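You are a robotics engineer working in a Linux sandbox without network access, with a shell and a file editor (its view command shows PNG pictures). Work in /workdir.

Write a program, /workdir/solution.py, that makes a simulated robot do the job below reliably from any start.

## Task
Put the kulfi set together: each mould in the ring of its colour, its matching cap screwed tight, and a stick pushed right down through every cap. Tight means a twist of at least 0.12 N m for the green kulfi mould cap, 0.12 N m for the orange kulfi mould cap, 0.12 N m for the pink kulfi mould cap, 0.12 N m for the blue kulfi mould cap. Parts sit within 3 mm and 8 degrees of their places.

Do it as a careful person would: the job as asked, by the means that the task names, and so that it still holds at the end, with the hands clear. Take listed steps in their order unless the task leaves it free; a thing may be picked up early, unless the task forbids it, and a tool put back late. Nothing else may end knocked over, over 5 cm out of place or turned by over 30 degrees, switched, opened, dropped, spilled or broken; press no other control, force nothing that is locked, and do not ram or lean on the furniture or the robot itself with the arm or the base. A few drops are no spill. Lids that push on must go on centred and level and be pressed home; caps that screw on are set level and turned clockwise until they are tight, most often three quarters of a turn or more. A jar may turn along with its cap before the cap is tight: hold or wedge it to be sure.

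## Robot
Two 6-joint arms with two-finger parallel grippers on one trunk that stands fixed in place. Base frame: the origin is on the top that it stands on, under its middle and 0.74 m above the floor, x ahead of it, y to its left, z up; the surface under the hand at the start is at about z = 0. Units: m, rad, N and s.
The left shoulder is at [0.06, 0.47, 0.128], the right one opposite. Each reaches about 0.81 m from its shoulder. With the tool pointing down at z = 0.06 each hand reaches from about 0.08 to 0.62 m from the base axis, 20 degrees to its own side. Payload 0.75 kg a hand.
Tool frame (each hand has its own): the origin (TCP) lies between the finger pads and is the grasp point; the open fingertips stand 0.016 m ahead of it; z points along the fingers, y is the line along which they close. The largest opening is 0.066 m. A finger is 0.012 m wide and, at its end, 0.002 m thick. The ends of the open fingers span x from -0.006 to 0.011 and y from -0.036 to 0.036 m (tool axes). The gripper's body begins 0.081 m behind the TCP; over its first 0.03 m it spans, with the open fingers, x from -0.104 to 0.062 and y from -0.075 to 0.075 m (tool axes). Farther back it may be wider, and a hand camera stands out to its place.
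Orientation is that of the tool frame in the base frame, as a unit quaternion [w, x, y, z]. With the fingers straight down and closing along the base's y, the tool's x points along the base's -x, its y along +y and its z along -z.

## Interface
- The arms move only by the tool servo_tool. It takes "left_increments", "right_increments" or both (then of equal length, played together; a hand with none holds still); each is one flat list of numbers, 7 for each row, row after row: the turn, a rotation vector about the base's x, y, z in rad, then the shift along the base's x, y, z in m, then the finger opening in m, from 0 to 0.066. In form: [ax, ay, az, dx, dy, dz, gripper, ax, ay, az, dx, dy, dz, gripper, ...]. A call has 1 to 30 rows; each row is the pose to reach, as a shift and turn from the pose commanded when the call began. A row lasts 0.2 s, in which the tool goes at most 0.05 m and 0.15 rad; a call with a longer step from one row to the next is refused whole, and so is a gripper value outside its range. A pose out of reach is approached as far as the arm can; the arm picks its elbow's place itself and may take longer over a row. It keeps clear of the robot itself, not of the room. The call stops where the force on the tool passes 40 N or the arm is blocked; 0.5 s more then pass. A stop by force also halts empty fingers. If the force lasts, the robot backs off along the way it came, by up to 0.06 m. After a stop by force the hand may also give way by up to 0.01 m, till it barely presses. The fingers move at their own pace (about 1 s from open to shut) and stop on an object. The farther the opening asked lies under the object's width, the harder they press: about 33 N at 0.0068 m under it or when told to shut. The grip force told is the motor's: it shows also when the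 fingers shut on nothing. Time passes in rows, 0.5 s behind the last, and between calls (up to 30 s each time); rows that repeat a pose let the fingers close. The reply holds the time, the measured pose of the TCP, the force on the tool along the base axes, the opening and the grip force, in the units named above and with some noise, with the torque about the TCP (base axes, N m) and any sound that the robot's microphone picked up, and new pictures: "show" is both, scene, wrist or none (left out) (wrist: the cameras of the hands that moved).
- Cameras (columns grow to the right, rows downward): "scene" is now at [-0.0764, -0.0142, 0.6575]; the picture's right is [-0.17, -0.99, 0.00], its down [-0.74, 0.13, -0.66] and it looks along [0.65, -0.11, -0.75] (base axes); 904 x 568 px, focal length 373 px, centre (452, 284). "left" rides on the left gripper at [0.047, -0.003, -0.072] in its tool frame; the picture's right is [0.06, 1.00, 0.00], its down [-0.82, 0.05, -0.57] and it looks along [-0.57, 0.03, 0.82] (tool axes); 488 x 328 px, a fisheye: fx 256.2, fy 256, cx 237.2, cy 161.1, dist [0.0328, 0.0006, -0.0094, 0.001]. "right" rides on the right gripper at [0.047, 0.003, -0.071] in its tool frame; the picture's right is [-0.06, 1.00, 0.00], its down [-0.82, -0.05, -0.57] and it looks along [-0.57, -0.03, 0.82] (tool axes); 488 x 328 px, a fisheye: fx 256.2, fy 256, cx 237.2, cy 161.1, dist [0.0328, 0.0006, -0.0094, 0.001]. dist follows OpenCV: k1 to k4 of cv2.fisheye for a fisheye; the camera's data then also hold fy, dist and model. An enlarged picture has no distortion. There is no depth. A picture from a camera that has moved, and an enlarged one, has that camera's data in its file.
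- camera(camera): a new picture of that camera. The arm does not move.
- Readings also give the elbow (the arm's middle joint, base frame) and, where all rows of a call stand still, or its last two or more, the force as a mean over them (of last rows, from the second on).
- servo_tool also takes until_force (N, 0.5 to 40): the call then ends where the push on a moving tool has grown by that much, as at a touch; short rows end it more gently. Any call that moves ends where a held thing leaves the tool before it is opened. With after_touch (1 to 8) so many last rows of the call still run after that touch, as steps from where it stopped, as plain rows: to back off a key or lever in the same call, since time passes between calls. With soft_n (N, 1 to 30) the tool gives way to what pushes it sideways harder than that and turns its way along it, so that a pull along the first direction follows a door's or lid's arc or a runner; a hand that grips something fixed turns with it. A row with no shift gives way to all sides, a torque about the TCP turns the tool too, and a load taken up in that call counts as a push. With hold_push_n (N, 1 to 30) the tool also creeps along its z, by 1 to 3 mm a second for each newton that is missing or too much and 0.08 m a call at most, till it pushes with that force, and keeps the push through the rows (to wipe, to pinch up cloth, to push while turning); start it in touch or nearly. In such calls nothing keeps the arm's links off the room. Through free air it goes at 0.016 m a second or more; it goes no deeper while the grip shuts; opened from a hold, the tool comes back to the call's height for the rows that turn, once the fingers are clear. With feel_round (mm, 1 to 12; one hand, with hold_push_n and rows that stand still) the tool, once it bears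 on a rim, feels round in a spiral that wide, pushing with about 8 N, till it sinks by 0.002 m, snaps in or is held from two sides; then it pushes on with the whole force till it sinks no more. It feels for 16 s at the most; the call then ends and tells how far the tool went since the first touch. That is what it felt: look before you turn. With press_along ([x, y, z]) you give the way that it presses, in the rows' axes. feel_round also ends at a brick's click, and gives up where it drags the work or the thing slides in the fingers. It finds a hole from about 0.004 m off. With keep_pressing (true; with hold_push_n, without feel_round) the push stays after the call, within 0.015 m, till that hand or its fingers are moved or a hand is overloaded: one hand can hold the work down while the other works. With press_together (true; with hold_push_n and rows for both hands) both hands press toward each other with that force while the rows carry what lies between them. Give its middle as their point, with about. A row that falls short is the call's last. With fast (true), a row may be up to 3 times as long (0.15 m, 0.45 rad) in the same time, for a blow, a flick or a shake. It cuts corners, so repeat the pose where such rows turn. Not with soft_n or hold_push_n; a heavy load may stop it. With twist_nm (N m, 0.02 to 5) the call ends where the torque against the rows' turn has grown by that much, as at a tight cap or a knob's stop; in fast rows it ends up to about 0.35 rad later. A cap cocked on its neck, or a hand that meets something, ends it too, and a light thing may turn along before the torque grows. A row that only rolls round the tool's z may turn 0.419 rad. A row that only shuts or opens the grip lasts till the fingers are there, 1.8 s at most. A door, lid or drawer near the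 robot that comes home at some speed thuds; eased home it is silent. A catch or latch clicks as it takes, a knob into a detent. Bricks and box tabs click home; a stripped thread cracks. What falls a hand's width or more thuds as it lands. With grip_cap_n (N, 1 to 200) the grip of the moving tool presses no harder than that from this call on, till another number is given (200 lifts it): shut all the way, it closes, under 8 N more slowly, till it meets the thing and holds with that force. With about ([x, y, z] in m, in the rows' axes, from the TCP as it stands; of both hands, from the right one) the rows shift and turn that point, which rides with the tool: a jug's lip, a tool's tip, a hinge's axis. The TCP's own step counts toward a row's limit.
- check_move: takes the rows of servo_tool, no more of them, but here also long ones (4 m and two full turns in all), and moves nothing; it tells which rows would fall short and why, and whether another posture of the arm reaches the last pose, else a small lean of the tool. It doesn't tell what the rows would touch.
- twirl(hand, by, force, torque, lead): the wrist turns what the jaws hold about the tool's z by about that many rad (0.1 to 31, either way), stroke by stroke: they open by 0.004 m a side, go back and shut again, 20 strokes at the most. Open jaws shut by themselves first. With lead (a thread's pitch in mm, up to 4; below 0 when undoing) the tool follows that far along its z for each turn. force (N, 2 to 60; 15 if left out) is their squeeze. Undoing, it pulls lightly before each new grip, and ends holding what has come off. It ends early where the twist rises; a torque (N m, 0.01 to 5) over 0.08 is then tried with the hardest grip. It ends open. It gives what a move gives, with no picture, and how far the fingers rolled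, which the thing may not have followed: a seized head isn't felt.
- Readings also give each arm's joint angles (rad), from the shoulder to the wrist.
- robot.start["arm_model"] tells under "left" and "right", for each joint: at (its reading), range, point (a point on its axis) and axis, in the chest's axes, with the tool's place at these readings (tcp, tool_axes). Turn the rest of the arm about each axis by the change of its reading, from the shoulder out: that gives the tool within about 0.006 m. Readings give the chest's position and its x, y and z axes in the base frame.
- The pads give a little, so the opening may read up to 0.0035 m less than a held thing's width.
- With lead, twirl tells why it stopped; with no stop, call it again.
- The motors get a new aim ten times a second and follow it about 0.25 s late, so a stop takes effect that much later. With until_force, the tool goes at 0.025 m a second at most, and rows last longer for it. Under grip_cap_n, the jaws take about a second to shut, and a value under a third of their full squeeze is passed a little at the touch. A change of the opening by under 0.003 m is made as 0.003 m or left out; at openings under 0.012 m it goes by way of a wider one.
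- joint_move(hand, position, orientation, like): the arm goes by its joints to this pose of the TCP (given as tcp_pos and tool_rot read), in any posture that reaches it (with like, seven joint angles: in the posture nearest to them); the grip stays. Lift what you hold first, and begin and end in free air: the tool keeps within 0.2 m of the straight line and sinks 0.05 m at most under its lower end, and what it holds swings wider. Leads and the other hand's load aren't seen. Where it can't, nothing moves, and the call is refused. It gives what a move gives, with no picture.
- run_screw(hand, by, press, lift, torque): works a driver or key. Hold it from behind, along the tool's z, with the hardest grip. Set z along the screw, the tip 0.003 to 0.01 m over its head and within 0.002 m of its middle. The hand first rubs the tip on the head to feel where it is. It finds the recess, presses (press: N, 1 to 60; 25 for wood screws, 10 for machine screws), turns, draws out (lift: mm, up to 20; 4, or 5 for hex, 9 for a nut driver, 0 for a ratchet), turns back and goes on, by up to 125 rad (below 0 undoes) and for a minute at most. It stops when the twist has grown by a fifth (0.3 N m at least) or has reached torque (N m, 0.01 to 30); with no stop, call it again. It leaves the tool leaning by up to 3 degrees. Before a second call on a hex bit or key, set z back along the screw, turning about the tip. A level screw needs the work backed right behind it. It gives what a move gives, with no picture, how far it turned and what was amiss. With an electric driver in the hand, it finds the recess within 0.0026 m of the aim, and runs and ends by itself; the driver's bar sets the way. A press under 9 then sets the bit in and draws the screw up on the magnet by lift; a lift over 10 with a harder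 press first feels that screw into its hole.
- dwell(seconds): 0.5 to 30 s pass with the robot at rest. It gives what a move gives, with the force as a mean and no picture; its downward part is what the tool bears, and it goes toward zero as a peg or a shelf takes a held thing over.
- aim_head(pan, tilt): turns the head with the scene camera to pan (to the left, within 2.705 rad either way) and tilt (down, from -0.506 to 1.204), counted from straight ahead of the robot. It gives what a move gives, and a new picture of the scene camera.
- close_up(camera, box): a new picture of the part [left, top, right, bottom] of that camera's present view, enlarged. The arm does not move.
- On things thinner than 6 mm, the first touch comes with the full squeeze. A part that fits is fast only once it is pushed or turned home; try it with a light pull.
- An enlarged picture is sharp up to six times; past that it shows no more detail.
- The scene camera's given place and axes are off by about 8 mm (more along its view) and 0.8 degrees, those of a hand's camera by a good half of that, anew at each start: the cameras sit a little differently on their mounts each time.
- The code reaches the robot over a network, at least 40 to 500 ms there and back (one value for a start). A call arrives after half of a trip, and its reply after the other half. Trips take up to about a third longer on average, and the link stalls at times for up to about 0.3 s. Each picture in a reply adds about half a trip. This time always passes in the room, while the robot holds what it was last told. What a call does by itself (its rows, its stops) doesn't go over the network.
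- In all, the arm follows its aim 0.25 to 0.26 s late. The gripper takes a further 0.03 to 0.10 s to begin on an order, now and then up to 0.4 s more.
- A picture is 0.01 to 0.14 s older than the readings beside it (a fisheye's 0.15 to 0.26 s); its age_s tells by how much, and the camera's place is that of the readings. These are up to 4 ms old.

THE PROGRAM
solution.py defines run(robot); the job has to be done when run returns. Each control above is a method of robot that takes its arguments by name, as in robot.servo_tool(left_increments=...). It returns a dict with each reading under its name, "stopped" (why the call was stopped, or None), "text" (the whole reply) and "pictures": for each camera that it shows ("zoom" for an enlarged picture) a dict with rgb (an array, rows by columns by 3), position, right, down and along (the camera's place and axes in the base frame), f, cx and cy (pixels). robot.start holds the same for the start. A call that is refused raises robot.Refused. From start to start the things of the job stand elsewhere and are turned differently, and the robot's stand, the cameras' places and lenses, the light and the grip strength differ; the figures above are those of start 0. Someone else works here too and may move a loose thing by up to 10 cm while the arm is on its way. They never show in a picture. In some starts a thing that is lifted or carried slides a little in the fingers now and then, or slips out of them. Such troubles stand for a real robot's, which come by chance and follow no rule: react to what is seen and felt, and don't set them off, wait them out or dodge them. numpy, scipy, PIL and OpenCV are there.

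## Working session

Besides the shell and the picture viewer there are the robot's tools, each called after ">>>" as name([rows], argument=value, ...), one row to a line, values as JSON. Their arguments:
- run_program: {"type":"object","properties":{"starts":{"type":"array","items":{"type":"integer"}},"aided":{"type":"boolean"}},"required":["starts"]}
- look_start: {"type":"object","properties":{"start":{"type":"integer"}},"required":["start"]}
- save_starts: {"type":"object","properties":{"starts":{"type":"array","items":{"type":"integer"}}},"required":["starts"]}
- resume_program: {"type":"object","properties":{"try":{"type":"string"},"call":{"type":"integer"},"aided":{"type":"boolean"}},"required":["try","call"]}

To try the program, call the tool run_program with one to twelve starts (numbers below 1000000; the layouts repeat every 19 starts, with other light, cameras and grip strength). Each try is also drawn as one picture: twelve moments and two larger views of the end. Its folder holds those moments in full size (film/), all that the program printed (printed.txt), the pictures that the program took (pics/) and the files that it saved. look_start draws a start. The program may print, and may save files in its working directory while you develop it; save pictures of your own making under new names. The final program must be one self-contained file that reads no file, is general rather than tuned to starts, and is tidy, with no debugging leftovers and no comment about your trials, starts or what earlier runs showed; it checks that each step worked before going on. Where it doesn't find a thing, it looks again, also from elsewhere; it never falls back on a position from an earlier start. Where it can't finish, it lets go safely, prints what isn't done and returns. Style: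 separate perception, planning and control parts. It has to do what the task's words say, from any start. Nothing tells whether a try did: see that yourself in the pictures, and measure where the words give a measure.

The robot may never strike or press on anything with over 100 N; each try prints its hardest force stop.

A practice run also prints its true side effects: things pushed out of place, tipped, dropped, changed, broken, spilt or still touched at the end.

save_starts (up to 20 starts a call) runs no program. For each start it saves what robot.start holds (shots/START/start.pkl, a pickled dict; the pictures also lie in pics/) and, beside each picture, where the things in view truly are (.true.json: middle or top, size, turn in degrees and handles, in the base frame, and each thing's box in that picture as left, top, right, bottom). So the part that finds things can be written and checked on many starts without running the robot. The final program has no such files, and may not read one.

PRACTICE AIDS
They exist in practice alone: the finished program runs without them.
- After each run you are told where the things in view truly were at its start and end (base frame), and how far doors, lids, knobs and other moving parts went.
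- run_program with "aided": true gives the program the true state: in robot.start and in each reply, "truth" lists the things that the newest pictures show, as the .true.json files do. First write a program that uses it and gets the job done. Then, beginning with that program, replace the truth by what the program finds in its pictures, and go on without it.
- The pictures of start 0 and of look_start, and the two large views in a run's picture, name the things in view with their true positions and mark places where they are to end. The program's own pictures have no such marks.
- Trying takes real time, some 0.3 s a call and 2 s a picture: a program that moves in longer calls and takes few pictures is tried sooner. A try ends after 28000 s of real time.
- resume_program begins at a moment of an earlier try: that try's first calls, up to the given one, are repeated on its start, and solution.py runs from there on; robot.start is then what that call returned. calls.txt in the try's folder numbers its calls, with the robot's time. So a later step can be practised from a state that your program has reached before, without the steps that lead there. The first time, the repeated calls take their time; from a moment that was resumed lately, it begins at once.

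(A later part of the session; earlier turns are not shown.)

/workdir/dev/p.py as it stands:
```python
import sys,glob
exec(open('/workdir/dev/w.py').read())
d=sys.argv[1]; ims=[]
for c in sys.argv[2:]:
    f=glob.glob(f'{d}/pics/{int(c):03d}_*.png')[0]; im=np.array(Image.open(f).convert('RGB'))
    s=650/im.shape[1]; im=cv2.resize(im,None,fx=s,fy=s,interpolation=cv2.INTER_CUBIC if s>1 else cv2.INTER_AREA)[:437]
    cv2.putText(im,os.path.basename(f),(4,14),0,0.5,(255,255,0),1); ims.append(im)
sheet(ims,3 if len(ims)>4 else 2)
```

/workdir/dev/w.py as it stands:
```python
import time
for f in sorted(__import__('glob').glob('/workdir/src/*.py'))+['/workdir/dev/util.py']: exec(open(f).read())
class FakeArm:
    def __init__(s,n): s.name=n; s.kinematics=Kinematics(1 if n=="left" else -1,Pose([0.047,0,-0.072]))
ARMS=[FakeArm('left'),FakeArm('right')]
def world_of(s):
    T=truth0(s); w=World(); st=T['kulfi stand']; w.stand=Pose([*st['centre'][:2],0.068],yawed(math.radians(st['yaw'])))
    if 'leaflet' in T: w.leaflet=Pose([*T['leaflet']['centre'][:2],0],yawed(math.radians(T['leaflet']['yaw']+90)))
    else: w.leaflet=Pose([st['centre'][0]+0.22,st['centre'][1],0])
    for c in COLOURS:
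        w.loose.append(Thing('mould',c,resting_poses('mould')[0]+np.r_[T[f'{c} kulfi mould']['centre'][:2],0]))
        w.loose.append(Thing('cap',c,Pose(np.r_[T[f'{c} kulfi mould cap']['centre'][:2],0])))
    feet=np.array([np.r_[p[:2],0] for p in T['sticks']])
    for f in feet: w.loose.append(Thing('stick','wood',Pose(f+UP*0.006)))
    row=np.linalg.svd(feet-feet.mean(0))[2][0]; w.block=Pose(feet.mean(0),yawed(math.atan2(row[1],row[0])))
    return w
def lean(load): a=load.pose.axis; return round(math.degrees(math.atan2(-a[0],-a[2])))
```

>>> run_program(starts=[196,211,212,213,215,217,218,222,223,225,226,227])

```text
start 196: the program ran to its end; ended at 1297 s after 800 calls; force stops 0; side effects: none; picture: runs/039_start196/film.png
truly, at the start (base frame, m): kulfi stand middle [0.38, -0.125, 0.034], turned 66.0 degrees; green kulfi mould middle [0.354, -0.351, 0.051], turned -78.0 degrees; kulfi stick middle [0.181, -0.031, 0.079], turned -93.0 degrees; orange kulfi mould middle [0.377, 0.158, 0.051], turned -64.0 degrees; kulfi stick middle [0.179, -0.067, 0.079], turned -93.0 degrees; pink kulfi mould middle [0.406, 0.25, 0.051], turned -111.0 degrees; kulfi stick middle [0.178, -0.102, 0.079], turned -93.0 degrees; blue kulfi mould middle [0.351, -0.473, 0.051], turned -63.0 degrees; kulfi stick middle [0.176, -0.138, 0.079], turned -93.0 degrees; green kulfi mould cap middle [0.171, 0.115, 0.01], turned -134.0 degrees; orange kulfi mould cap middle [0.197, -0.454, 0.01], turned -11.0 degrees; pink kulfi mould cap middle [0.126, -0.221, 0.01], turned 178.0 degrees; blue kulfi mould cap middle [0.261, 0.174, 0.01], turned -139.0 degrees; stick block middle [0.177, -0.083, 0.018], turned -93.0 degrees; leaflet middle [0.614, -0.1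, 0.133], turned -90.0 degrees
truly, at the end (base frame, m): kulfi stand middle [0.347, -0.138, 0.034], turned 72.0 degrees; green kulfi mould middle [0.31, -0.251, 0.061], turned -60.0 degrees; kulfi stick middle [0.384, -0.023, 0.087], turned -113.0 degrees; orange kulfi mould middle [0.333, -0.175, 0.061], turned -174.0 degrees; kulfi stick middle [0.359, -0.098, 0.087], turned -101.0 degrees; pink kulfi mould middle [0.36, -0.099, 0.061], turned -74.0 degrees; kulfi stick middle [0.332, -0.176, 0.087], turned -100.0 degrees; blue kulfi mould middle [0.383, -0.024, 0.061], turned 125.0 degrees; kulfi stick middle [0.309, -0.251, 0.087], turned -174.0 degrees; green kulfi mould cap middle [0.31, -0.251, 0.111], turned -120.0 degrees; orange kulfi mould cap middle [0.333, -0.175, 0.111], turned -6.0 degrees; pink kulfi mould cap middle [0.36, -0.099, 0.111], turned -179.0 degrees; blue kulfi mould cap middle [0.383, -0.024, 0.111], turned 162.0 degrees
Setback: the orange mould does not go down into its ring
The kulfi set is put together

start 211: the program ran to its end; ended at 1386 s after 759 calls; force stops 0; side effects: none; picture: runs/039_start211/film.png
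truly, at the start (base frame, m): kulfi stand middle [0.371, -0.021, 0.034], turned -96.0 degrees; green kulfi mould middle [0.426, -0.244, 0.051], turned -86.0 degrees; kulfi stick middle [0.22, 0.079, 0.079], turned -111.0 degrees; orange kulfi mould middle [0.458, 0.256, 0.051], turned -107.0 degrees; kulfi stick middle [0.208, 0.046, 0.079], turned -111.0 degrees; pink kulfi mould middle [0.428, 0.377, 0.051], turned -113.0 degrees; kulfi stick middle [0.195, 0.012, 0.079], turned -111.0 degrees; blue kulfi mould middle [0.53, -0.324, 0.051], turned -72.0 degrees; kulfi stick middle [0.182, -0.022, 0.079], turned -111.0 degrees; green kulfi mould cap middle [0.348, 0.299, 0.01], turned -104.0 degrees; orange kulfi mould cap middle [0.233, -0.311, 0.01], turned -48.0 degrees; pink kulfi mould cap middle [0.338, -0.331, 0.01], turned -16.0 degrees; blue kulfi mould cap middle [0.261, 0.352, 0.01], turned -168.0 degrees; stick block middle [0.2, 0.031, 0.018], turned -111.0 degrees
truly, at the end (base frame, m): kulfi stand middle [0.371, -0.022, 0.034], turned -96.0 degrees; green kulfi mould middle [0.381, 0.098, 0.061], turned 49.0 degrees; kulfi stick middle [0.381, 0.099, 0.087], turned -84.0 degrees; orange kulfi mould middle [0.375, 0.019, 0.061], turned 83.0 degrees; kulfi stick middle [0.374, 0.02, 0.087], turned -93.0 degrees; pink kulfi mould middle [0.367, -0.061, 0.061], turned -96.0 degrees; kulfi stick middle [0.357, -0.142, 0.087], turned -135.0 degrees; blue kulfi mould middle [0.358, -0.142, 0.061], turned 50.0 degrees; kulfi stick middle [0.367, -0.061, 0.087], turned 153.0 degrees; green kulfi mould cap middle [0.381, 0.098, 0.111], turned 170.0 degrees; orange kulfi mould cap middle [0.375, 0.019, 0.111], turned -127.0 degrees; pink kulfi mould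 cap middle [0.367, -0.061, 0.111], turned 16.0 degrees; blue kulfi mould cap middle [0.358, -0.142, 0.111], turned 154.0 degrees
The kulfi set is put together

start 212: the program ran to its end; ended at 1313 s after 785 calls; force stops 0; side effects: none; picture: runs/039_start212/film.png
truly, at the start (base frame, m): kulfi stand middle [0.371, -0.03, 0.034], turned -96.0 degrees; green kulfi mould middle [0.517, -0.301, 0.051], turned -84.0 degrees; kulfi stick middle [0.251, -0.025, 0.079], turned -102.0 degrees; orange kulfi mould middle [0.422, 0.201, 0.051], turned -107.0 degrees; kulfi stick middle [0.243, -0.06, 0.079], turned -102.0 degrees; pink kulfi mould middle [0.467, 0.291, 0.051], turned -122.0 degrees; kulfi stick middle [0.236, -0.095, 0.079], turned -102.0 degrees; blue kulfi mould middle [0.31, -0.379, 0.051], turned -99.0 degrees; kulfi stick middle [0.228, -0.13, 0.079], turned -102.0 degrees; green kulfi mould cap middle [0.177, 0.106, 0.01], turned -76.0 degrees; orange kulfi mould cap middle [0.208, -0.374, 0.01], turned -18.0 degrees; pink kulfi mould cap middle [0.318, -0.304, 0.01], turned 170.0 degrees; blue kulfi mould cap middle [0.255, 0.385, 0.01], turned -164.0 degrees; stick block middle [0.238, -0.075, 0.018], turned -102.0 degrees; leaflet middle [0.598, -0.026, 0.133], turned -90.0 degrees
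truly, at the end (base frame, m): kulfi stand middle [0.353, -0.012, 0.034], turned -93.0 degrees; green kulfi mould middle [0.359, 0.108, 0.061], turned 40.0 degrees; kulfi stick middle [0.358, 0.108, 0.087], turned -87.0 degrees; orange kulfi mould middle [0.354, 0.028, 0.061], turned 151.0 degrees; kulfi stick middle [0.353, 0.029, 0.087], turned -91.0 degrees; pink kulfi mould middle [0.352, -0.05, 0.061], turned -110.0 degrees; kulfi stick middle [0.345, -0.133, 0.087], turned -114.0 degrees; blue kulfi mould middle [0.346, -0.133, 0.061], turned 120.0 degrees; kulfi stick middle [0.352, -0.051, 0.087], turned 13.0 degrees; green kulfi mould cap middle [0.359, 0.108, 0.111], turned -74.0 degrees; orange kulfi mould cap middle [0.354, 0.028, 0.111], turned 28.0 degrees; pink kulfi mould cap middle [0.352, -0.05, 0.111], turned 177.0 degrees; blue kulfi mould cap middle [0.346, -0.133, 0.111], turned 78.0 degrees
The kulfi set is put together

start 213: the program ran to its end; ended at 1377 s after 744 calls; force stops 0; side effects: none; picture: runs/039_start213/film.png
truly, at the start (base frame, m): kulfi stand middle [0.392, -0.071, 0.034], turned -74.0 degrees; green kulfi mould middle [0.483, -0.316, 0.051], turned -87.0 degrees; kulfi stick middle [0.184, 0.02, 0.079], turned -74.0 degrees; orange kulfi mould middle [0.37, 0.183, 0.051], turned -112.0 degrees; kulfi stick middle [0.194, -0.015, 0.079], turned -74.0 degrees; pink kulfi mould middle [0.441, 0.325, 0.051], turned -109.0 degrees; kulfi stick middle [0.204, -0.049, 0.079], turned -74.0 degrees; blue kulfi mould middle [0.405, -0.342, 0.051], turned -116.0 degrees; kulfi stick middle [0.214, -0.084, 0.079], turned -74.0 degrees; green kulfi mould cap middle [0.15, 0.154, 0.01], turned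 162.0 degrees; orange kulfi mould cap middle [0.336, -0.488, 0.01], turned -67.0 degrees; pink kulfi mould cap middle [0.236, -0.379, 0.01], turned 59.0 degrees; blue kulfi mould cap middle [0.265, 0.339, 0.01], turned 111.0 degrees; stick block middle [0.196, -0.031, 0.018], turned -74.0 degrees; leaflet middle [0.648, 0.018, 0.133], turned -85.0 degrees
truly, at the end (base frame, m): kulfi stand middle [0.393, -0.071, 0.034], turned -74.0 degrees; green kulfi mould middle [0.359, 0.045, 0.061], turned 30.0 degrees; kulfi stick middle [0.359, 0.045, 0.087], turned -23.0 degrees; orange kulfi mould middle [0.381, -0.032, 0.061], turned -133.0 degrees; kulfi stick middle [0.424, -0.187, 0.087], turned -103.0 degrees; pink kulfi mould middle [0.404, -0.11, 0.061], turned -92.0 degrees; kulfi stick middle [0.404, -0.111, 0.087], turned -3.0 degrees; blue kulfi mould middle [0.425, -0.187, 0.061], turned -93.0 degrees; kulfi stick middle [0.38, -0.033, 0.087], turned -87.0 degrees; green kulfi mould cap middle [0.359, 0.045, 0.111], turned -135.0 degrees; orange kulfi mould cap middle [0.381, -0.032, 0.111], turned -13.0 degrees; pink kulfi mould cap middle [0.404, -0.11, 0.111], turned 89.0 degrees; blue kulfi mould cap middle [0.425, -0.187, 0.111], turned 1.0 degrees
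The kulfi set is put together

start 215: the program ran to its end; ended at 1415 s after 833 calls; force stops 0; side effects: none; picture: runs/039_start215/film.png
truly, at the start (base frame, m): kulfi stand middle [0.38, -0.125, 0.034], turned 66.0 degrees; green kulfi mould middle [0.354, -0.351, 0.051], turned -78.0 degrees; kulfi stick middle [0.181, -0.031, 0.079], turned -93.0 degrees; orange kulfi mould middle [0.377, 0.158, 0.051], turned -64.0 degrees; kulfi stick middle [0.179, -0.066, 0.079], turned -93.0 degrees; pink kulfi mould middle [0.406, 0.25, 0.051], turned -111.0 degrees; kulfi stick middle [0.178, -0.102, 0.079], turned -93.0 degrees; blue kulfi mould middle [0.351, -0.473, 0.051], turned -63.0 degrees; kulfi stick middle [0.176, -0.138, 0.079], turned -93.0 degrees; green kulfi mould cap middle [0.171, 0.115, 0.01], turned -134.0 degrees; orange kulfi mould cap middle [0.197, -0.454, 0.01], turned -11.0 degrees; pink kulfi mould cap middle [0.126, -0.221, 0.01], turned 178.0 degrees; blue kulfi mould cap middle [0.261, 0.174, 0.01], turned -139.0 degrees; stick block middle [0.177, -0.083, 0.018], turned -93.0 degrees; leaflet middle [0.614, -0.1, 0.133], turned -90.0 degrees
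truly, at the end (base frame, m): kulfi stand middle [0.358, -0.151, 0.034], turned 65.0 degrees; green kulfi mould middle [0.307, -0.259, 0.061], turned 32.0 degrees; kulfi stick middle [0.406, -0.042, 0.087], turned -171.0 degrees; orange kulfi mould middle [0.341, -0.186, 0.061], turned 158.0 degrees; kulfi stick middle [0.372, -0.115, 0.087], turned -100.0 degrees; pink kulfi mould middle [0.373, -0.114, 0.061], turned 167.0 degrees; kulfi stick middle [0.34, -0.187, 0.087], turned -167.0 degrees; blue kulfi mould middle [0.406, -0.042, 0.061], turned -39.0 degrees; kulfi stick middle [0.306, -0.259, 0.087], turned -102.0 degrees; green kulfi mould cap middle [0.307, -0.259, 0.111], turned 133.0 degrees; orange kulfi mould cap middle [0.341, -0.186, 0.111], turned -35.0 degrees; pink kulfi mould cap middle [0.373, -0.114, 0.111], turned 57.0 degrees; blue kulfi mould cap middle [0.406, -0.042, 0.111], turned -177.0 degrees
The kulfi set is put together

start 217: the program ran to its end; ended at 1486 s after 733 calls; force stops 0; side effects: none; picture: runs/039_start217/film.png
truly, at the start (base frame, m): kulfi stand middle [0.429, -0.084, 0.034], turned -108.0 degrees; green kulfi mould middle [0.332, -0.343, 0.051], turned -67.0 degrees; kulfi stick middle [0.26, 0.016, 0.079], turned -117.0 degrees; orange kulfi mould middle [0.376, 0.159, 0.051], turned -101.0 degrees; kulfi stick middle [0.243, -0.016, 0.079], turned -117.0 degrees; pink kulfi mould middle [0.427, 0.244, 0.051], turned -59.0 degrees; kulfi stick middle [0.227, -0.048, 0.079], turned -117.0 degrees; blue kulfi mould middle [0.387, -0.433, 0.051], turned -93.0 degrees; kulfi stick middle [0.21, -0.08, 0.079], turned -117.0 degrees; green kulfi mould cap middle [0.178, 0.117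, 0.01], turned 172.0 degrees; orange kulfi mould cap middle [0.294, -0.442, 0.01], turned 59.0 degrees; pink kulfi mould cap middle [0.213, -0.17, 0.01], turned 139.0 degrees; blue kulfi mould cap middle [0.152, 0.275, 0.01], turned 175.0 degrees; stick block middle [0.234, -0.03, 0.018], turned -117.0 degrees; leaflet middle [0.657, -0.1, 0.133], turned -90.0 degrees
truly, at the end (base frame, m): kulfi stand middle [0.397, -0.066, 0.034], turned -96.0 degrees; green kulfi mould middle [0.408, 0.054, 0.061], turned 122.0 degrees; kulfi stick middle [0.407, 0.054, 0.087], turned -87.0 degrees; orange kulfi mould middle [0.401, -0.028, 0.061], turned 119.0 degrees; kulfi stick middle [0.385, -0.186, 0.087], turned -137.0 degrees; pink kulfi mould middle [0.394, -0.105, 0.061], turned -9.0 degrees; kulfi stick middle [0.394, -0.105, 0.087], turned -94.0 degrees; blue kulfi mould middle [0.386, -0.185, 0.061], turned 64.0 degrees; kulfi stick middle [0.401, -0.028, 0.087], turned -96.0 degrees; green kulfi mould cap middle [0.408, 0.054, 0.111], turned -148.0 degrees; orange kulfi mould cap middle [0.401, -0.028, 0.111], turned 55.0 degrees; pink kulfi mould cap middle [0.394, -0.105, 0.111], turned 107.0 degrees; blue kulfi mould cap middle [0.386, -0.185, 0.111], turned 99.0 degrees
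The kulfi set is put together

start 218: the program ran to its end; ended at 1356 s after 710 calls; force stops 0; side effects: none; picture: runs/039_start218/film.png
truly, at the start (base frame, m): kulfi stand middle [0.344, -0.114, 0.034], turned -97.0 degrees; green kulfi mould middle [0.326, -0.342, 0.051], turned -80.0 degrees; kulfi stick middle [0.219, -0.148, 0.079], turned -92.0 degrees; orange kulfi mould middle [0.411, 0.158, 0.051], turned -113.0 degrees; kulfi stick middle [0.218, -0.184, 0.079], turned -92.0 degrees; pink kulfi mould middle [0.386, 0.284, 0.051], turned -102.0 degrees; kulfi stick middle [0.217, -0.22, 0.079], turned -92.0 degrees; blue kulfi mould middle [0.4, -0.41, 0.051], turned -97.0 degrees; kulfi stick middle [0.216, -0.256, 0.079], turned -92.0 degrees; green kulfi mould cap middle [0.152, 0.148, 0.01], turned -155.0 degrees; orange kulfi mould cap middle [0.314, -0.47, 0.01], turned 28.0 degrees; pink kulfi mould cap middle [0.084, -0.23, 0.01], turned -87.0 degrees; blue kulfi mould cap middle [0.312, 0.212, 0.01], turned -107.0 degrees; stick block middle [0.215, -0.2, 0.018], turned -92.0 degrees; leaflet middle [0.573, -0.233, 0.133], turned -98.0 degrees
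truly, at the end (base frame, m): kulfi stand middle [0.344, -0.116, 0.034], turned -97.0 degrees; green kulfi mould middle [0.359, 0.003, 0.061], turned -175.0 degrees; kulfi stick middle [0.329, -0.234, 0.087], turned -110.0 degrees; orange kulfi mould middle [0.349, -0.078, 0.061], turned 138.0 degrees; kulfi stick middle [0.337, -0.155, 0.087], turned -101.0 degrees; pink kulfi mould middle [0.338, -0.154, 0.061], turned -118.0 degrees; kulfi stick middle [0.348, -0.078, 0.087], turned -51.0 degrees; blue kulfi mould middle [0.329, -0.234, 0.061], turned 128.0 degrees; kulfi stick middle [0.359, 0.003, 0.087], turned -89.0 degrees; green kulfi mould cap middle [0.359, 0.003, 0.111], turned -172.0 degrees; orange kulfi mould cap middle [0.349, -0.078, 0.111], turned -5.0 degrees; pink kulfi mould cap middle [0.338, -0.154, 0.111], turned -118.0 degrees; blue kulfi mould cap middle [0.329, -0.234, 0.111], turned 60.0 degrees; stick block middle [0.215, -0.205, 0.018], turned -92.0 degrees; leaflet middle [0.573, -0.233, 0.133], turned -98.0 degrees
The kulfi set is put together

start 222: the program ran to its end; ended at 1400 s after 884 calls; force stops 0; side effects: kulfi blue cap is still touched; picture: runs/039_start222/film.png
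truly, at the start (base frame, m): kulfi stand middle [0.339, -0.061, 0.034], turned -76.0 degrees; green kulfi mould middle [0.347, -0.289, 0.051], turned -89.0 degrees; kulfi stick middle [0.176, 0.008, 0.079], turned -103.0 degrees; orange kulfi mould middle [0.408, 0.168, 0.051], turned -73.0 degrees; kulfi stick middle [0.168, -0.027, 0.079], turned -103.0 degrees; pink kulfi mould middle [0.412, 0.305, 0.051], turned -62.0 degrees; kulfi stick middle [0.16, -0.062, 0.079], turned -103.0 degrees; blue kulfi mould middle [0.463, -0.375, 0.051], turned -74.0 degrees; kulfi stick middle [0.152, -0.097, 0.079], turned -103.0 degrees; green kulfi mould cap middle [0.125, 0.165, 0.01], turned -68.0 degrees; orange kulfi mould cap middle [0.312, -0.526, 0.01], turned 158.0 degrees; pink kulfi mould cap middle [0.118, -0.264, 0.01], turned -115.0 degrees; blue kulfi mould cap middle [0.231, 0.277, 0.01], turned 22.0 degrees; leaflet middle [0.58, -0.057, 0.133], turned -86.0 degrees; stick block middle [0.162, -0.042, 0.018], turned -103.0 degrees
truly, at the end (base frame, m): kulfi stand middle [0.339, -0.061, 0.034], turned -76.0 degrees; green kulfi mould middle [0.311, 0.056, 0.061], turned 47.0 degrees; kulfi stick middle [0.311, 0.056, 0.087], turned -96.0 degrees; orange kulfi mould middle [0.329, -0.021, 0.061], turned -27.0 degrees; kulfi stick middle [0.167, -0.029, 0.079], turned -103.0 degrees; pink kulfi mould middle [0.35, -0.1, 0.061], turned -1.0 degrees; kulfi stick middle [0.349, -0.1, 0.087], turned -164.0 degrees; blue kulfi mould middle [0.367, -0.177, 0.061], turned 32.0 degrees; kulfi stick middle [0.329, -0.022, 0.087], turned -155.0 degrees; green kulfi mould cap middle [0.311, 0.056, 0.111], turned 148.0 degrees; orange kulfi mould cap middle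 [0.329, -0.021, 0.111], turned -58.0 degrees; pink kulfi mould cap middle [0.35, -0.1, 0.111], turned -157.0 degrees; blue kulfi mould cap middle [0.294, -0.426, 0.289], turned 113.0 degrees
Setback: the orange cap is not where it was
Setback: stopped in row 8 (left hand): the held thing left the tool; the commanded pose is now the measured one
Setback: the left arm fell short
Setback: no cap for the blue ring is to be seen
Setback: no cap for the blue ring is to be seen
Setback: no cap for the blue ring is to be seen
Not done: the cap at the blue ring
Not done: the stick at the blue ring

start 223: the program ran to its end; ended at 1351 s after 766 calls; force stops 0; side effects: none; picture: runs/039_start223/film.png
truly, at the start (base frame, m): kulfi stand middle [0.386, -0.109, 0.034], turned -98.0 degrees; green kulfi mould middle [0.44, -0.34, 0.051], turned -123.0 degrees; kulfi stick middle [0.201, 0.024, 0.079], turned -78.0 degrees; orange kulfi mould middle [0.302, 0.123, 0.051], turned -104.0 degrees; kulfi stick middle [0.208, -0.011, 0.079], turned -78.0 degrees; pink kulfi mould middle [0.312, 0.255, 0.051], turned -94.0 degrees; kulfi stick middle [0.216, -0.046, 0.079], turned -78.0 degrees; blue kulfi mould middle [0.431, -0.444, 0.051], turned -74.0 degrees; kulfi stick middle [0.223, -0.082, 0.079], turned -78.0 degrees; green kulfi mould cap middle [0.214, 0.14, 0.01], turned 64.0 degrees; orange kulfi mould cap middle [0.314, -0.493, 0.01], turned -131.0 degrees; pink kulfi mould cap middle [0.162, -0.239, 0.01], turned 4.0 degrees; blue kulfi mould cap middle [0.236, 0.276, 0.01], turned 30.0 degrees; stick block middle [0.21, -0.027, 0.018], turned -78.0 degrees; leaflet middle [0.61, -0.085, 0.133], turned -90.0 degrees
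truly, at the end (base frame, m): kulfi stand middle [0.364, -0.102, 0.034], turned -93.0 degrees; green kulfi mould middle [0.372, 0.017, 0.061], turned -54.0 degrees; kulfi stick middle [0.371, 0.018, 0.087], turned -18.0 degrees; orange kulfi mould middle [0.365, -0.063, 0.061], turned -13.0 degrees; kulfi stick middle [0.356, -0.224, 0.087], turned -105.0 degrees; pink kulfi mould middle [0.361, -0.142, 0.061], turned -11.0 degrees; kulfi stick middle [0.36, -0.142, 0.087], turned -169.0 degrees; blue kulfi mould middle [0.356, -0.223, 0.061], turned 170.0 degrees; kulfi stick middle [0.364, -0.063, 0.087], turned -89.0 degrees; green kulfi mould cap middle [0.372, 0.017, 0.111], turned 131.0 degrees; orange kulfi mould cap middle [0.365, -0.063, 0.111], turned -74.0 degrees; pink kulfi mould cap middle [0.361, -0.142, 0.111], turned -54.0 degrees; blue kulfi mould cap middle [0.356, -0.223, 0.111], turned 40.0 degrees
The kulfi set is put together

start 225: the program ran to its end; ended at 1613 s after 818 calls; force stops 0; side effects: none; picture: runs/039_start225/film.png
truly, at the start (base frame, m): kulfi stand middle [0.362, -0.053, 0.034], turned -93.0 degrees; green kulfi mould middle [0.382, -0.298, 0.051], turned -103.0 degrees; kulfi stick middle [0.235, -0.057, 0.079], turned -108.0 degrees; orange kulfi mould middle [0.495, 0.184, 0.051], turned -111.0 degrees; kulfi stick middle [0.224, -0.092, 0.079], turned -108.0 degrees; pink kulfi mould middle [0.433, 0.33, 0.051], turned -64.0 degrees; kulfi stick middle [0.212, -0.126, 0.079], turned -108.0 degrees; blue kulfi mould middle [0.457, -0.382, 0.051], turned -93.0 degrees; kulfi stick middle [0.201, -0.16, 0.079], turned -108.0 degrees; green kulfi mould cap middle [0.235, 0.159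, 0.01], turned 74.0 degrees; orange kulfi mould cap middle [0.389, -0.457, 0.01], turned -103.0 degrees; pink kulfi mould cap middle [0.159, -0.36, 0.01], turned -116.0 degrees; blue kulfi mould cap middle [0.18, 0.255, 0.01], turned -16.0 degrees; stick block middle [0.217, -0.106, 0.018], turned -108.0 degrees; leaflet middle [0.579, -0.101, 0.133], turned -81.0 degrees
truly, at the end (base frame, m): kulfi stand middle [0.358, -0.053, 0.034], turned -91.0 degrees; green kulfi mould middle [0.362, 0.066, 0.061], turned -91.0 degrees; kulfi stick middle [0.234, -0.06, 0.079], turned -108.0 degrees; orange kulfi mould middle [0.36, -0.012, 0.061], turned -80.0 degrees; kulfi stick middle [0.353, -0.171, 0.087], turned -168.0 degrees; pink kulfi mould middle [0.358, -0.092, 0.061], turned -83.0 degrees; kulfi stick middle [0.357, -0.092, 0.087], turned -33.0 degrees; blue kulfi mould middle [0.354, -0.171, 0.061], turned 70.0 degrees; kulfi stick middle [0.359, -0.013, 0.087], turned -84.0 degrees; green kulfi mould cap middle [0.428, 0.079, 0.011], turned -159.0 degrees; orange kulfi mould cap middle [0.36, -0.012, 0.111], turned 56.0 degrees; pink kulfi mould cap middle [0.358, -0.092, 0.111], turned -34.0 degrees; blue kulfi mould cap middle [0.354, -0.171, 0.111], turned -95.0 degrees; stick block middle [0.216, -0.109, 0.018], turned -108.0 degrees
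Setback: the top of the green cap is not felt where it should be
Setback: there is no way to get the green cap to its ring
Setback: there is no way to get the green cap to its ring
Setback: the fingers missed the green cap
Setback: there is no way to get the green cap to its ring
Setback: there is no way to get the green cap to its ring
Not done: the cap at the green ring
Not done: the stick at the green ring

start 226: the program ran to its end; ended at 1215 s after 723 calls; force stops 0; side effects: none; picture: runs/039_start226/film.png
truly, at the start (base frame, m): kulfi stand middle [0.377, -0.054, 0.034], turned -100.0 degrees; green kulfi mould middle [0.395, -0.29, 0.051], turned -121.0 degrees; kulfi stick middle [0.226, -0.028, 0.079], turned -92.0 degrees; orange kulfi mould middle [0.451, 0.215, 0.051], turned -122.0 degrees; kulfi stick middle [0.225, -0.064, 0.079], turned -92.0 degrees; pink kulfi mould middle [0.419, 0.295, 0.051], turned -103.0 degrees; kulfi stick middle [0.224, -0.1, 0.079], turned -92.0 degrees; blue kulfi mould middle [0.443, -0.381, 0.051], turned -54.0 degrees; kulfi stick middle [0.223, -0.136, 0.079], turned -92.0 degrees; green kulfi mould cap middle [0.245, 0.212, 0.01], turned -104.0 degrees; orange kulfi mould cap middle [0.183, -0.374, 0.01], turned -136.0 degrees; pink kulfi mould cap middle [0.232, -0.209, 0.01], turned -46.0 degrees; blue kulfi mould cap middle [0.313, 0.292, 0.01], turned -15.0 degrees; stick block middle [0.223, -0.08, 0.018], turned -92.0 degrees; leaflet middle [0.625, -0.102, 0.133], turned -80.0 degrees
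truly, at the end (base frame, m): kulfi stand middle [0.378, -0.054, 0.034], turned -101.0 degrees; green kulfi mould middle [0.399, 0.066, 0.061], turned -119.0 degrees; kulfi stick middle [0.398, 0.066, 0.087], turned -87.0 degrees; orange kulfi mould middle [0.384, -0.017, 0.061], turned -47.0 degrees; kulfi stick middle [0.354, -0.173, 0.087], turned -102.0 degrees; pink kulfi mould middle [0.37, -0.094, 0.061], turned 36.0 degrees; kulfi stick middle [0.37, -0.094, 0.087], turned -98.0 degrees; blue kulfi mould middle [0.354, -0.173, 0.061], turned -57.0 degrees; kulfi stick middle [0.383, -0.017, 0.087], turned -88.0 degrees; green kulfi mould cap middle [0.399, 0.066, 0.111], turned -105.0 degrees; orange kulfi mould cap middle [0.384, -0.017, 0.111], turned 19.0 degrees; pink kulfi mould cap middle [0.37, -0.094, 0.111], turned -75.0 degrees; blue kulfi mould cap middle [0.354, -0.173, 0.111], turned 136.0 degrees
The kulfi set is put together

start 227: the program ran to its end; ended at 1253 s after 736 calls; force stops 0; side effects: none; picture: runs/039_start227/film.png
truly, at the start (base frame, m): kulfi stand middle [0.276, -0.062, 0.034], turned -93.0 degrees; green kulfi mould middle [0.323, -0.296, 0.051], turned -115.0 degrees; kulfi stick middle [0.159, 0.005, 0.079], turned -107.0 degrees; orange kulfi mould middle [0.339, 0.172, 0.051], turned -111.0 degrees; kulfi stick middle [0.149, -0.029, 0.079], turned -107.0 degrees; pink kulfi mould middle [0.36, 0.301, 0.051], turned -97.0 degrees; kulfi stick middle [0.139, -0.064, 0.079], turned -107.0 degrees; blue kulfi mould middle [0.441, -0.385, 0.051], turned -123.0 degrees; kulfi stick middle [0.128, -0.098, 0.079], turned -107.0 degrees; green kulfi mould cap middle [0.102, 0.095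, 0.01], turned 93.0 degrees; orange kulfi mould cap middle [0.244, -0.305, 0.01], turned 103.0 degrees; pink kulfi mould cap middle [0.138, -0.19, 0.01], turned -8.0 degrees; blue kulfi mould cap middle [0.175, 0.264, 0.01], turned -17.0 degrees; stick block middle [0.142, -0.044, 0.018], turned -107.0 degrees; leaflet middle [0.553, -0.016, 0.133], turned -91.0 degrees
truly, at the end (base frame, m): kulfi stand middle [0.276, -0.063, 0.034], turned -93.0 degrees; green kulfi mould middle [0.283, 0.057, 0.061], turned -146.0 degrees; kulfi stick middle [0.284, 0.058, 0.087], turned -97.0 degrees; orange kulfi mould middle [0.278, -0.023, 0.061], turned -131.0 degrees; kulfi stick middle [0.267, -0.184, 0.087], turned -128.0 degrees; pink kulfi mould middle [0.273, -0.102, 0.061], turned 46.0 degrees; kulfi stick middle [0.273, -0.104, 0.087], turned -156.0 degrees; blue kulfi mould middle [0.267, -0.182, 0.061], turned 123.0 degrees; kulfi stick middle [0.278, -0.024, 0.087], turned -71.0 degrees; green kulfi mould cap middle [0.283, 0.057, 0.111], turned 99.0 degrees; orange kulfi mould cap middle [0.278, -0.023, 0.111], turned 60.0 degrees; pink kulfi mould cap middle [0.273, -0.102, 0.111], turned -5.0 degrees; blue kulfi mould cap middle [0.267, -0.182, 0.111], turned 96.0 degrees
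The kulfi set is put together
```

```bash
cd /workdir; for d in runs/039_* runs/038_start19[05] runs/03[67]_*; do echo "$d $(stat -c %y $d/solution.py | cut -c12-19) $(stat -c %y $d/film.png | cut -c12-19)"; done; for s in 222 225; do echo == $s; ls runs/039_start$s/pics/*.png | xargs -n1 basename | sort -n | tr '\n' ' ' | sed 's/.png//g' | cut -c700-2600; echo; done; grep -n -i -E "stop|fell|thud|left the" runs/039_start222/calls.txt runs/039_start225/calls.txt | cut -c1-220 | head -20; head -3 runs/039_start222/calls.txt | cut -c1-200
```

```text
runs/039_start196 22:58:42 00:00:00
runs/039_start211 22:58:42 00:00:00
runs/039_start212 22:59:30 00:00:00
runs/039_start213 22:58:42 00:00:00
runs/039_start215 22:59:04 00:00:00
runs/039_start217 22:59:01 00:00:00
runs/039_start218 22:59:04 00:00:00
runs/039_start222 22:59:05 00:00:00
runs/039_start223 22:59:30 00:00:00
runs/039_start225 22:59:26 00:00:00
runs/039_start226 22:59:31 00:00:00
runs/039_start227 22:58:42 00:00:00
runs/038_start190 21:28:17 00:00:00
runs/038_start195 21:29:14 00:00:00
runs/036_start175 14:31:52 00:00:00
runs/037_start175 18:22:19 00:00:00
== 222
right 398_right 403_right 408_right 413_right 457_zoom 458_scene 463_right 466_right 471_right 475_right 481_right 542_zoom 543_scene 548_left 551_left 556_left 564_zoom 565_scene 570_left 573_left 578_left 582_left 594_zoom 595_scene 600_left 603_left 612_left 616_zoom 619_zoom 634_zoom 635_scene 640_right 643_right 648_right 652_zoom 655_zoom 673_zoom 674_scene 678_right 681_right 686_right 690_zoom 693_zoom 711_zoom 712_scene 717_right 720_right 725_right 729_right 734_right 777_zoom 778_scene 779_scene 780_scene 781_scene 782_scene 783_scene 784_scene 785_scene 786_scene 787_scene 788_scene 792_left 796_left 800_left 806_right 810_right 814_right 818_right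 822_right 826_scene 827_zoom 828_scene 829_scene 830_scene 831_scene 832_scene 833_scene 834_scene 835_scene 836_scene 837_scene 838_scene 842_left 846_left 850_left 856_right 860_right 864_right 868_right 872_right 876_scene 877_zoom 878_scene 879_scene 880_scene 881_scene 882_scene 883_scene 884_scene 885_scene 886_scene 887_scene 888_scene 892_left 896_left 900_left 906_right 910_right 914_right 918_right 922_right 926_scene 927_zoom 928_scene 929_scene 930_scene 931_scene 932_scene 

== 225
_scene 359_scene 360_scene 361_scene 362_scene 363_scene 364_scene 368_left 372_scene 373_zoom 374_scene 375_scene 376_scene 377_scene 378_scene 382_right 385_right 390_right 395_right 403_right 446_scene 447_zoom 448_scene 449_scene 450_scene 451_scene 452_scene 457_right 460_right 469_right 473_right 481_right 484_right 491_right 495_right 502_right 545_scene 546_zoom 547_scene 548_scene 549_scene 550_scene 551_scene 556_left 559_left 564_left 568_left 579_right 582_right 587_right 591_right 595_right 645_scene 646_zoom 647_scene 648_scene 649_scene 650_scene 651_scene 656_right 659_right 664_right 668_zoom 671_zoom 685_scene 686_zoom 687_scene 688_scene 689_scene 690_scene 691_scene 695_right 698_right 703_right 707_zoom 710_zoom 725_scene 726_zoom 727_scene 728_scene 729_scene 730_scene 731_scene 735_right 738_right 744_right 748_zoom 751_zoom 764_scene 765_zoom 766_scene 767_scene 768_scene 769_scene 770_scene 771_scene 772_scene 773_scene 774_scene 775_scene 776_scene 780_left 784_scene 785_zoom 786_scene 787_scene 788_scene 789_scene 790_scene 791_scene 792_scene 793_scene 794_scene 795_scene 796_scene 800_left 807_left 810_left 823_scene 824_zoom 825_scene 826_scene 827_scene 828_scene 829_scene 830_scene 831_scene 832_scene 833_scene 834_scene 835_scene 839_left 843_scene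 844_zoom 845_scene 846_scene 847_scene 848_scene 849_scene 850_scene 851_scene 852_scene 853_scene 854_scene 855_scene 859_left 863_scene 864_zoom 865_scene 866_scene 867_scene 868_scene 869_scene 

1 1.8 s servo_tool
2 4.0 s servo_tool
3 4.8 s joint_move
```

View /workdir/runs/039_start222/film.png

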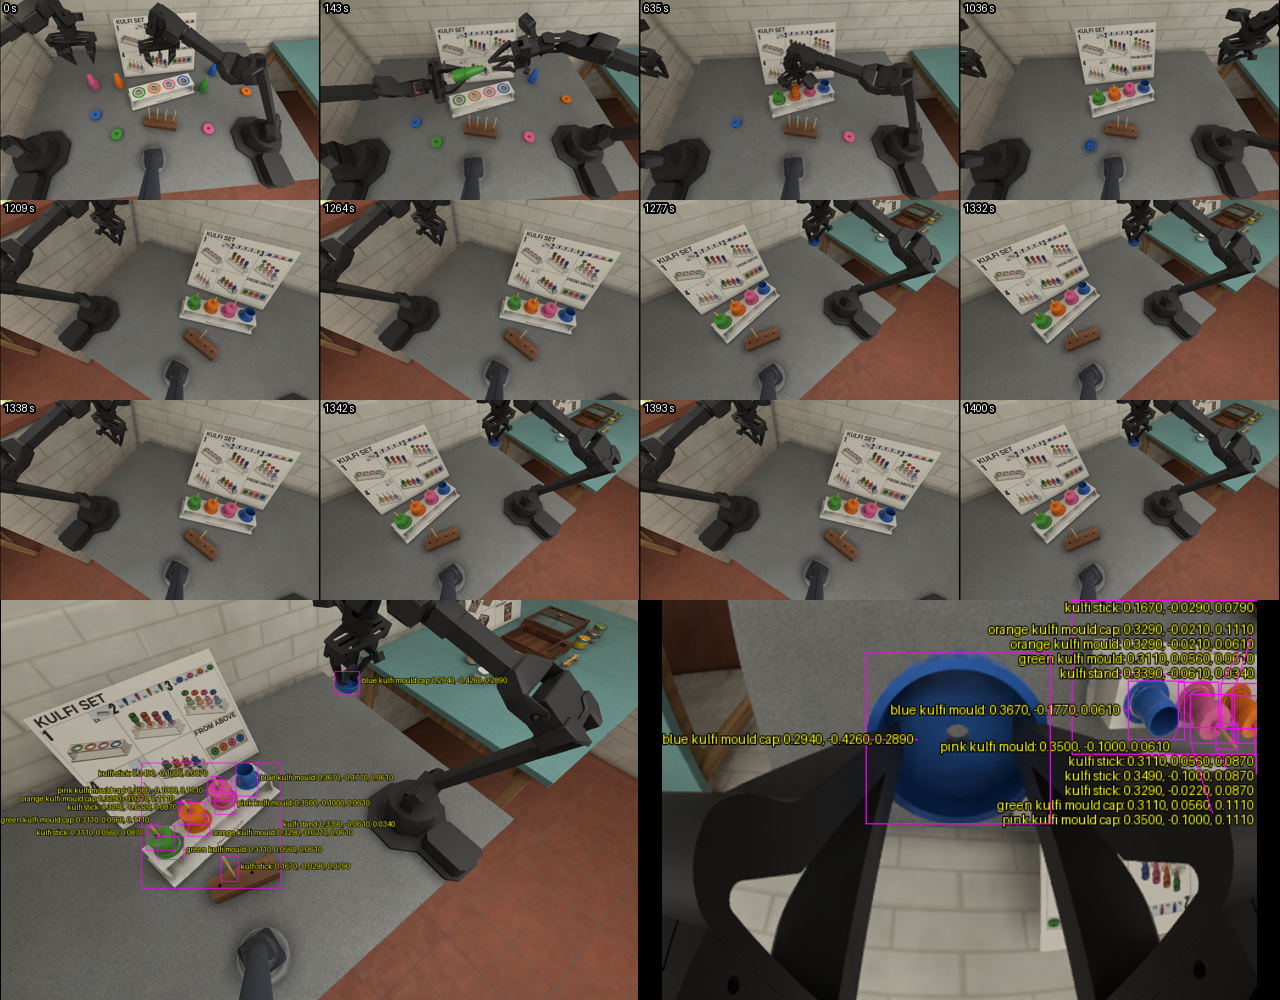

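View /workdir/runs/039_start225/film.png

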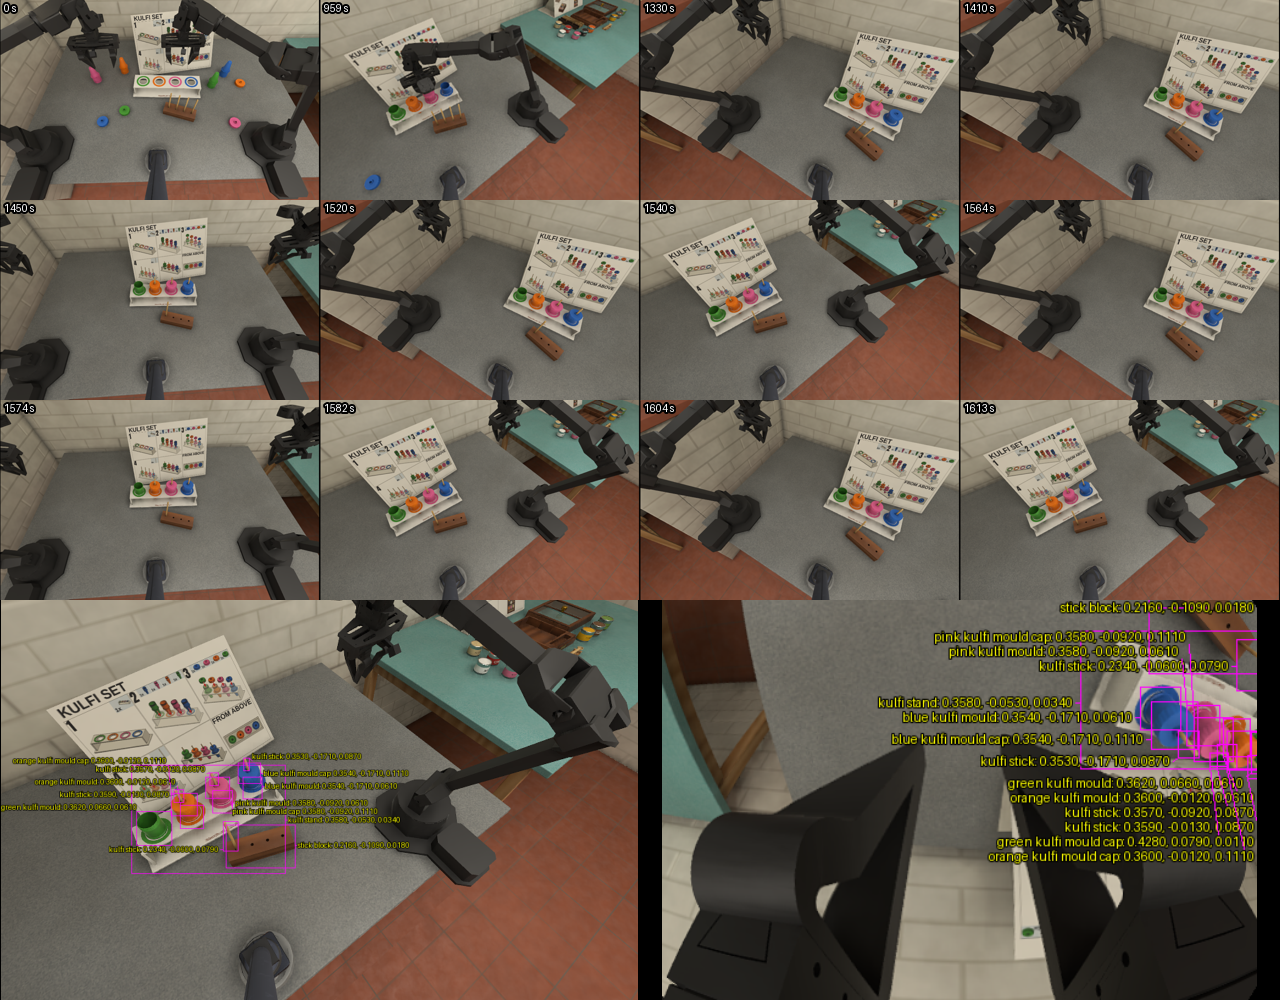

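```bash
cd /workdir; cmp solution.py runs/039_start227/solution.py && echo "solution.py is the file that was run"; python dev/p.py runs/039_start222 582 717 720 725 729 734 >/dev/null; cp v/a.png v/f222.png; python dev/p.py runs/039_start225 $(ls runs/039_start225/pics/*.png | xargs -n1 basename | sort -n | awk -F_ '$1>=268 && $1<=368 && $2!="scene.png"{print $1+0}' | tail -9) >/dev/null; cp v/a.png v/f225.png
python - <<'EOF'
import numpy as np
E={196:((347,-138,72),[(310,-251),(333,-175),(360,-99),(383,-24)]),211:((371,-22,-96),[(381,98),(375,19),(367,-61),(358,-142)]),
212:((353,-12,-93),[(359,108),(354,28),(352,-50),(346,-133)]),213:((393,-71,-74),[(359,45),(381,-32),(404,-110),(425,-187)]),
215:((358,-151,65),[(307,-259),(341,-186),(373,-114),(406,-42)]),217:((397,-66,-96),[(408,54),(401,-28),(394,-105),(386,-185)]),
218:((344,-116,-97),[(359,3),(349,-78),(338,-154),(329,-234)]),223:((364,-102,-93),[(372,17),(365,-63),(361,-142),(356,-223)]),
226:((378,-54,-101),[(399,66),(384,-17),(370,-94),(354,-173)]),227:((276,-63,-93),[(283,57),(278,-23),(273,-102),(267,-182)])}
for s,((x,y,a),M) in E.items():
    u=np.array([np.cos(np.radians(a)),np.sin(np.radians(a))]); print(s,[round(float(np.linalg.norm(np.array(m)-(np.array([x,y])+u*80*(i-1.5)))),1) for i,m in enumerate(M)])
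EOF
```

```text
solution.py is the file that was run
196 [1.1, 1.9, 1.2, 1.1]
211 [2.6, 1.2, 0.8, 0.8]
212 [0.3, 1.1, 2.2, 1.4]
213 [1.1, 1.1, 0.6, 1.3]
215 [0.8, 1.3, 2.0, 2.7]
217 [1.7, 1.8, 1.4, 1.6]
218 [0.4, 1.7, 2.0, 1.2]
223 [1.9, 1.4, 0.9, 2.1]
226 [2.9, 2.8, 0.8, 1.6]
227 [0.7, 0.1, 1.3, 2.8]
```

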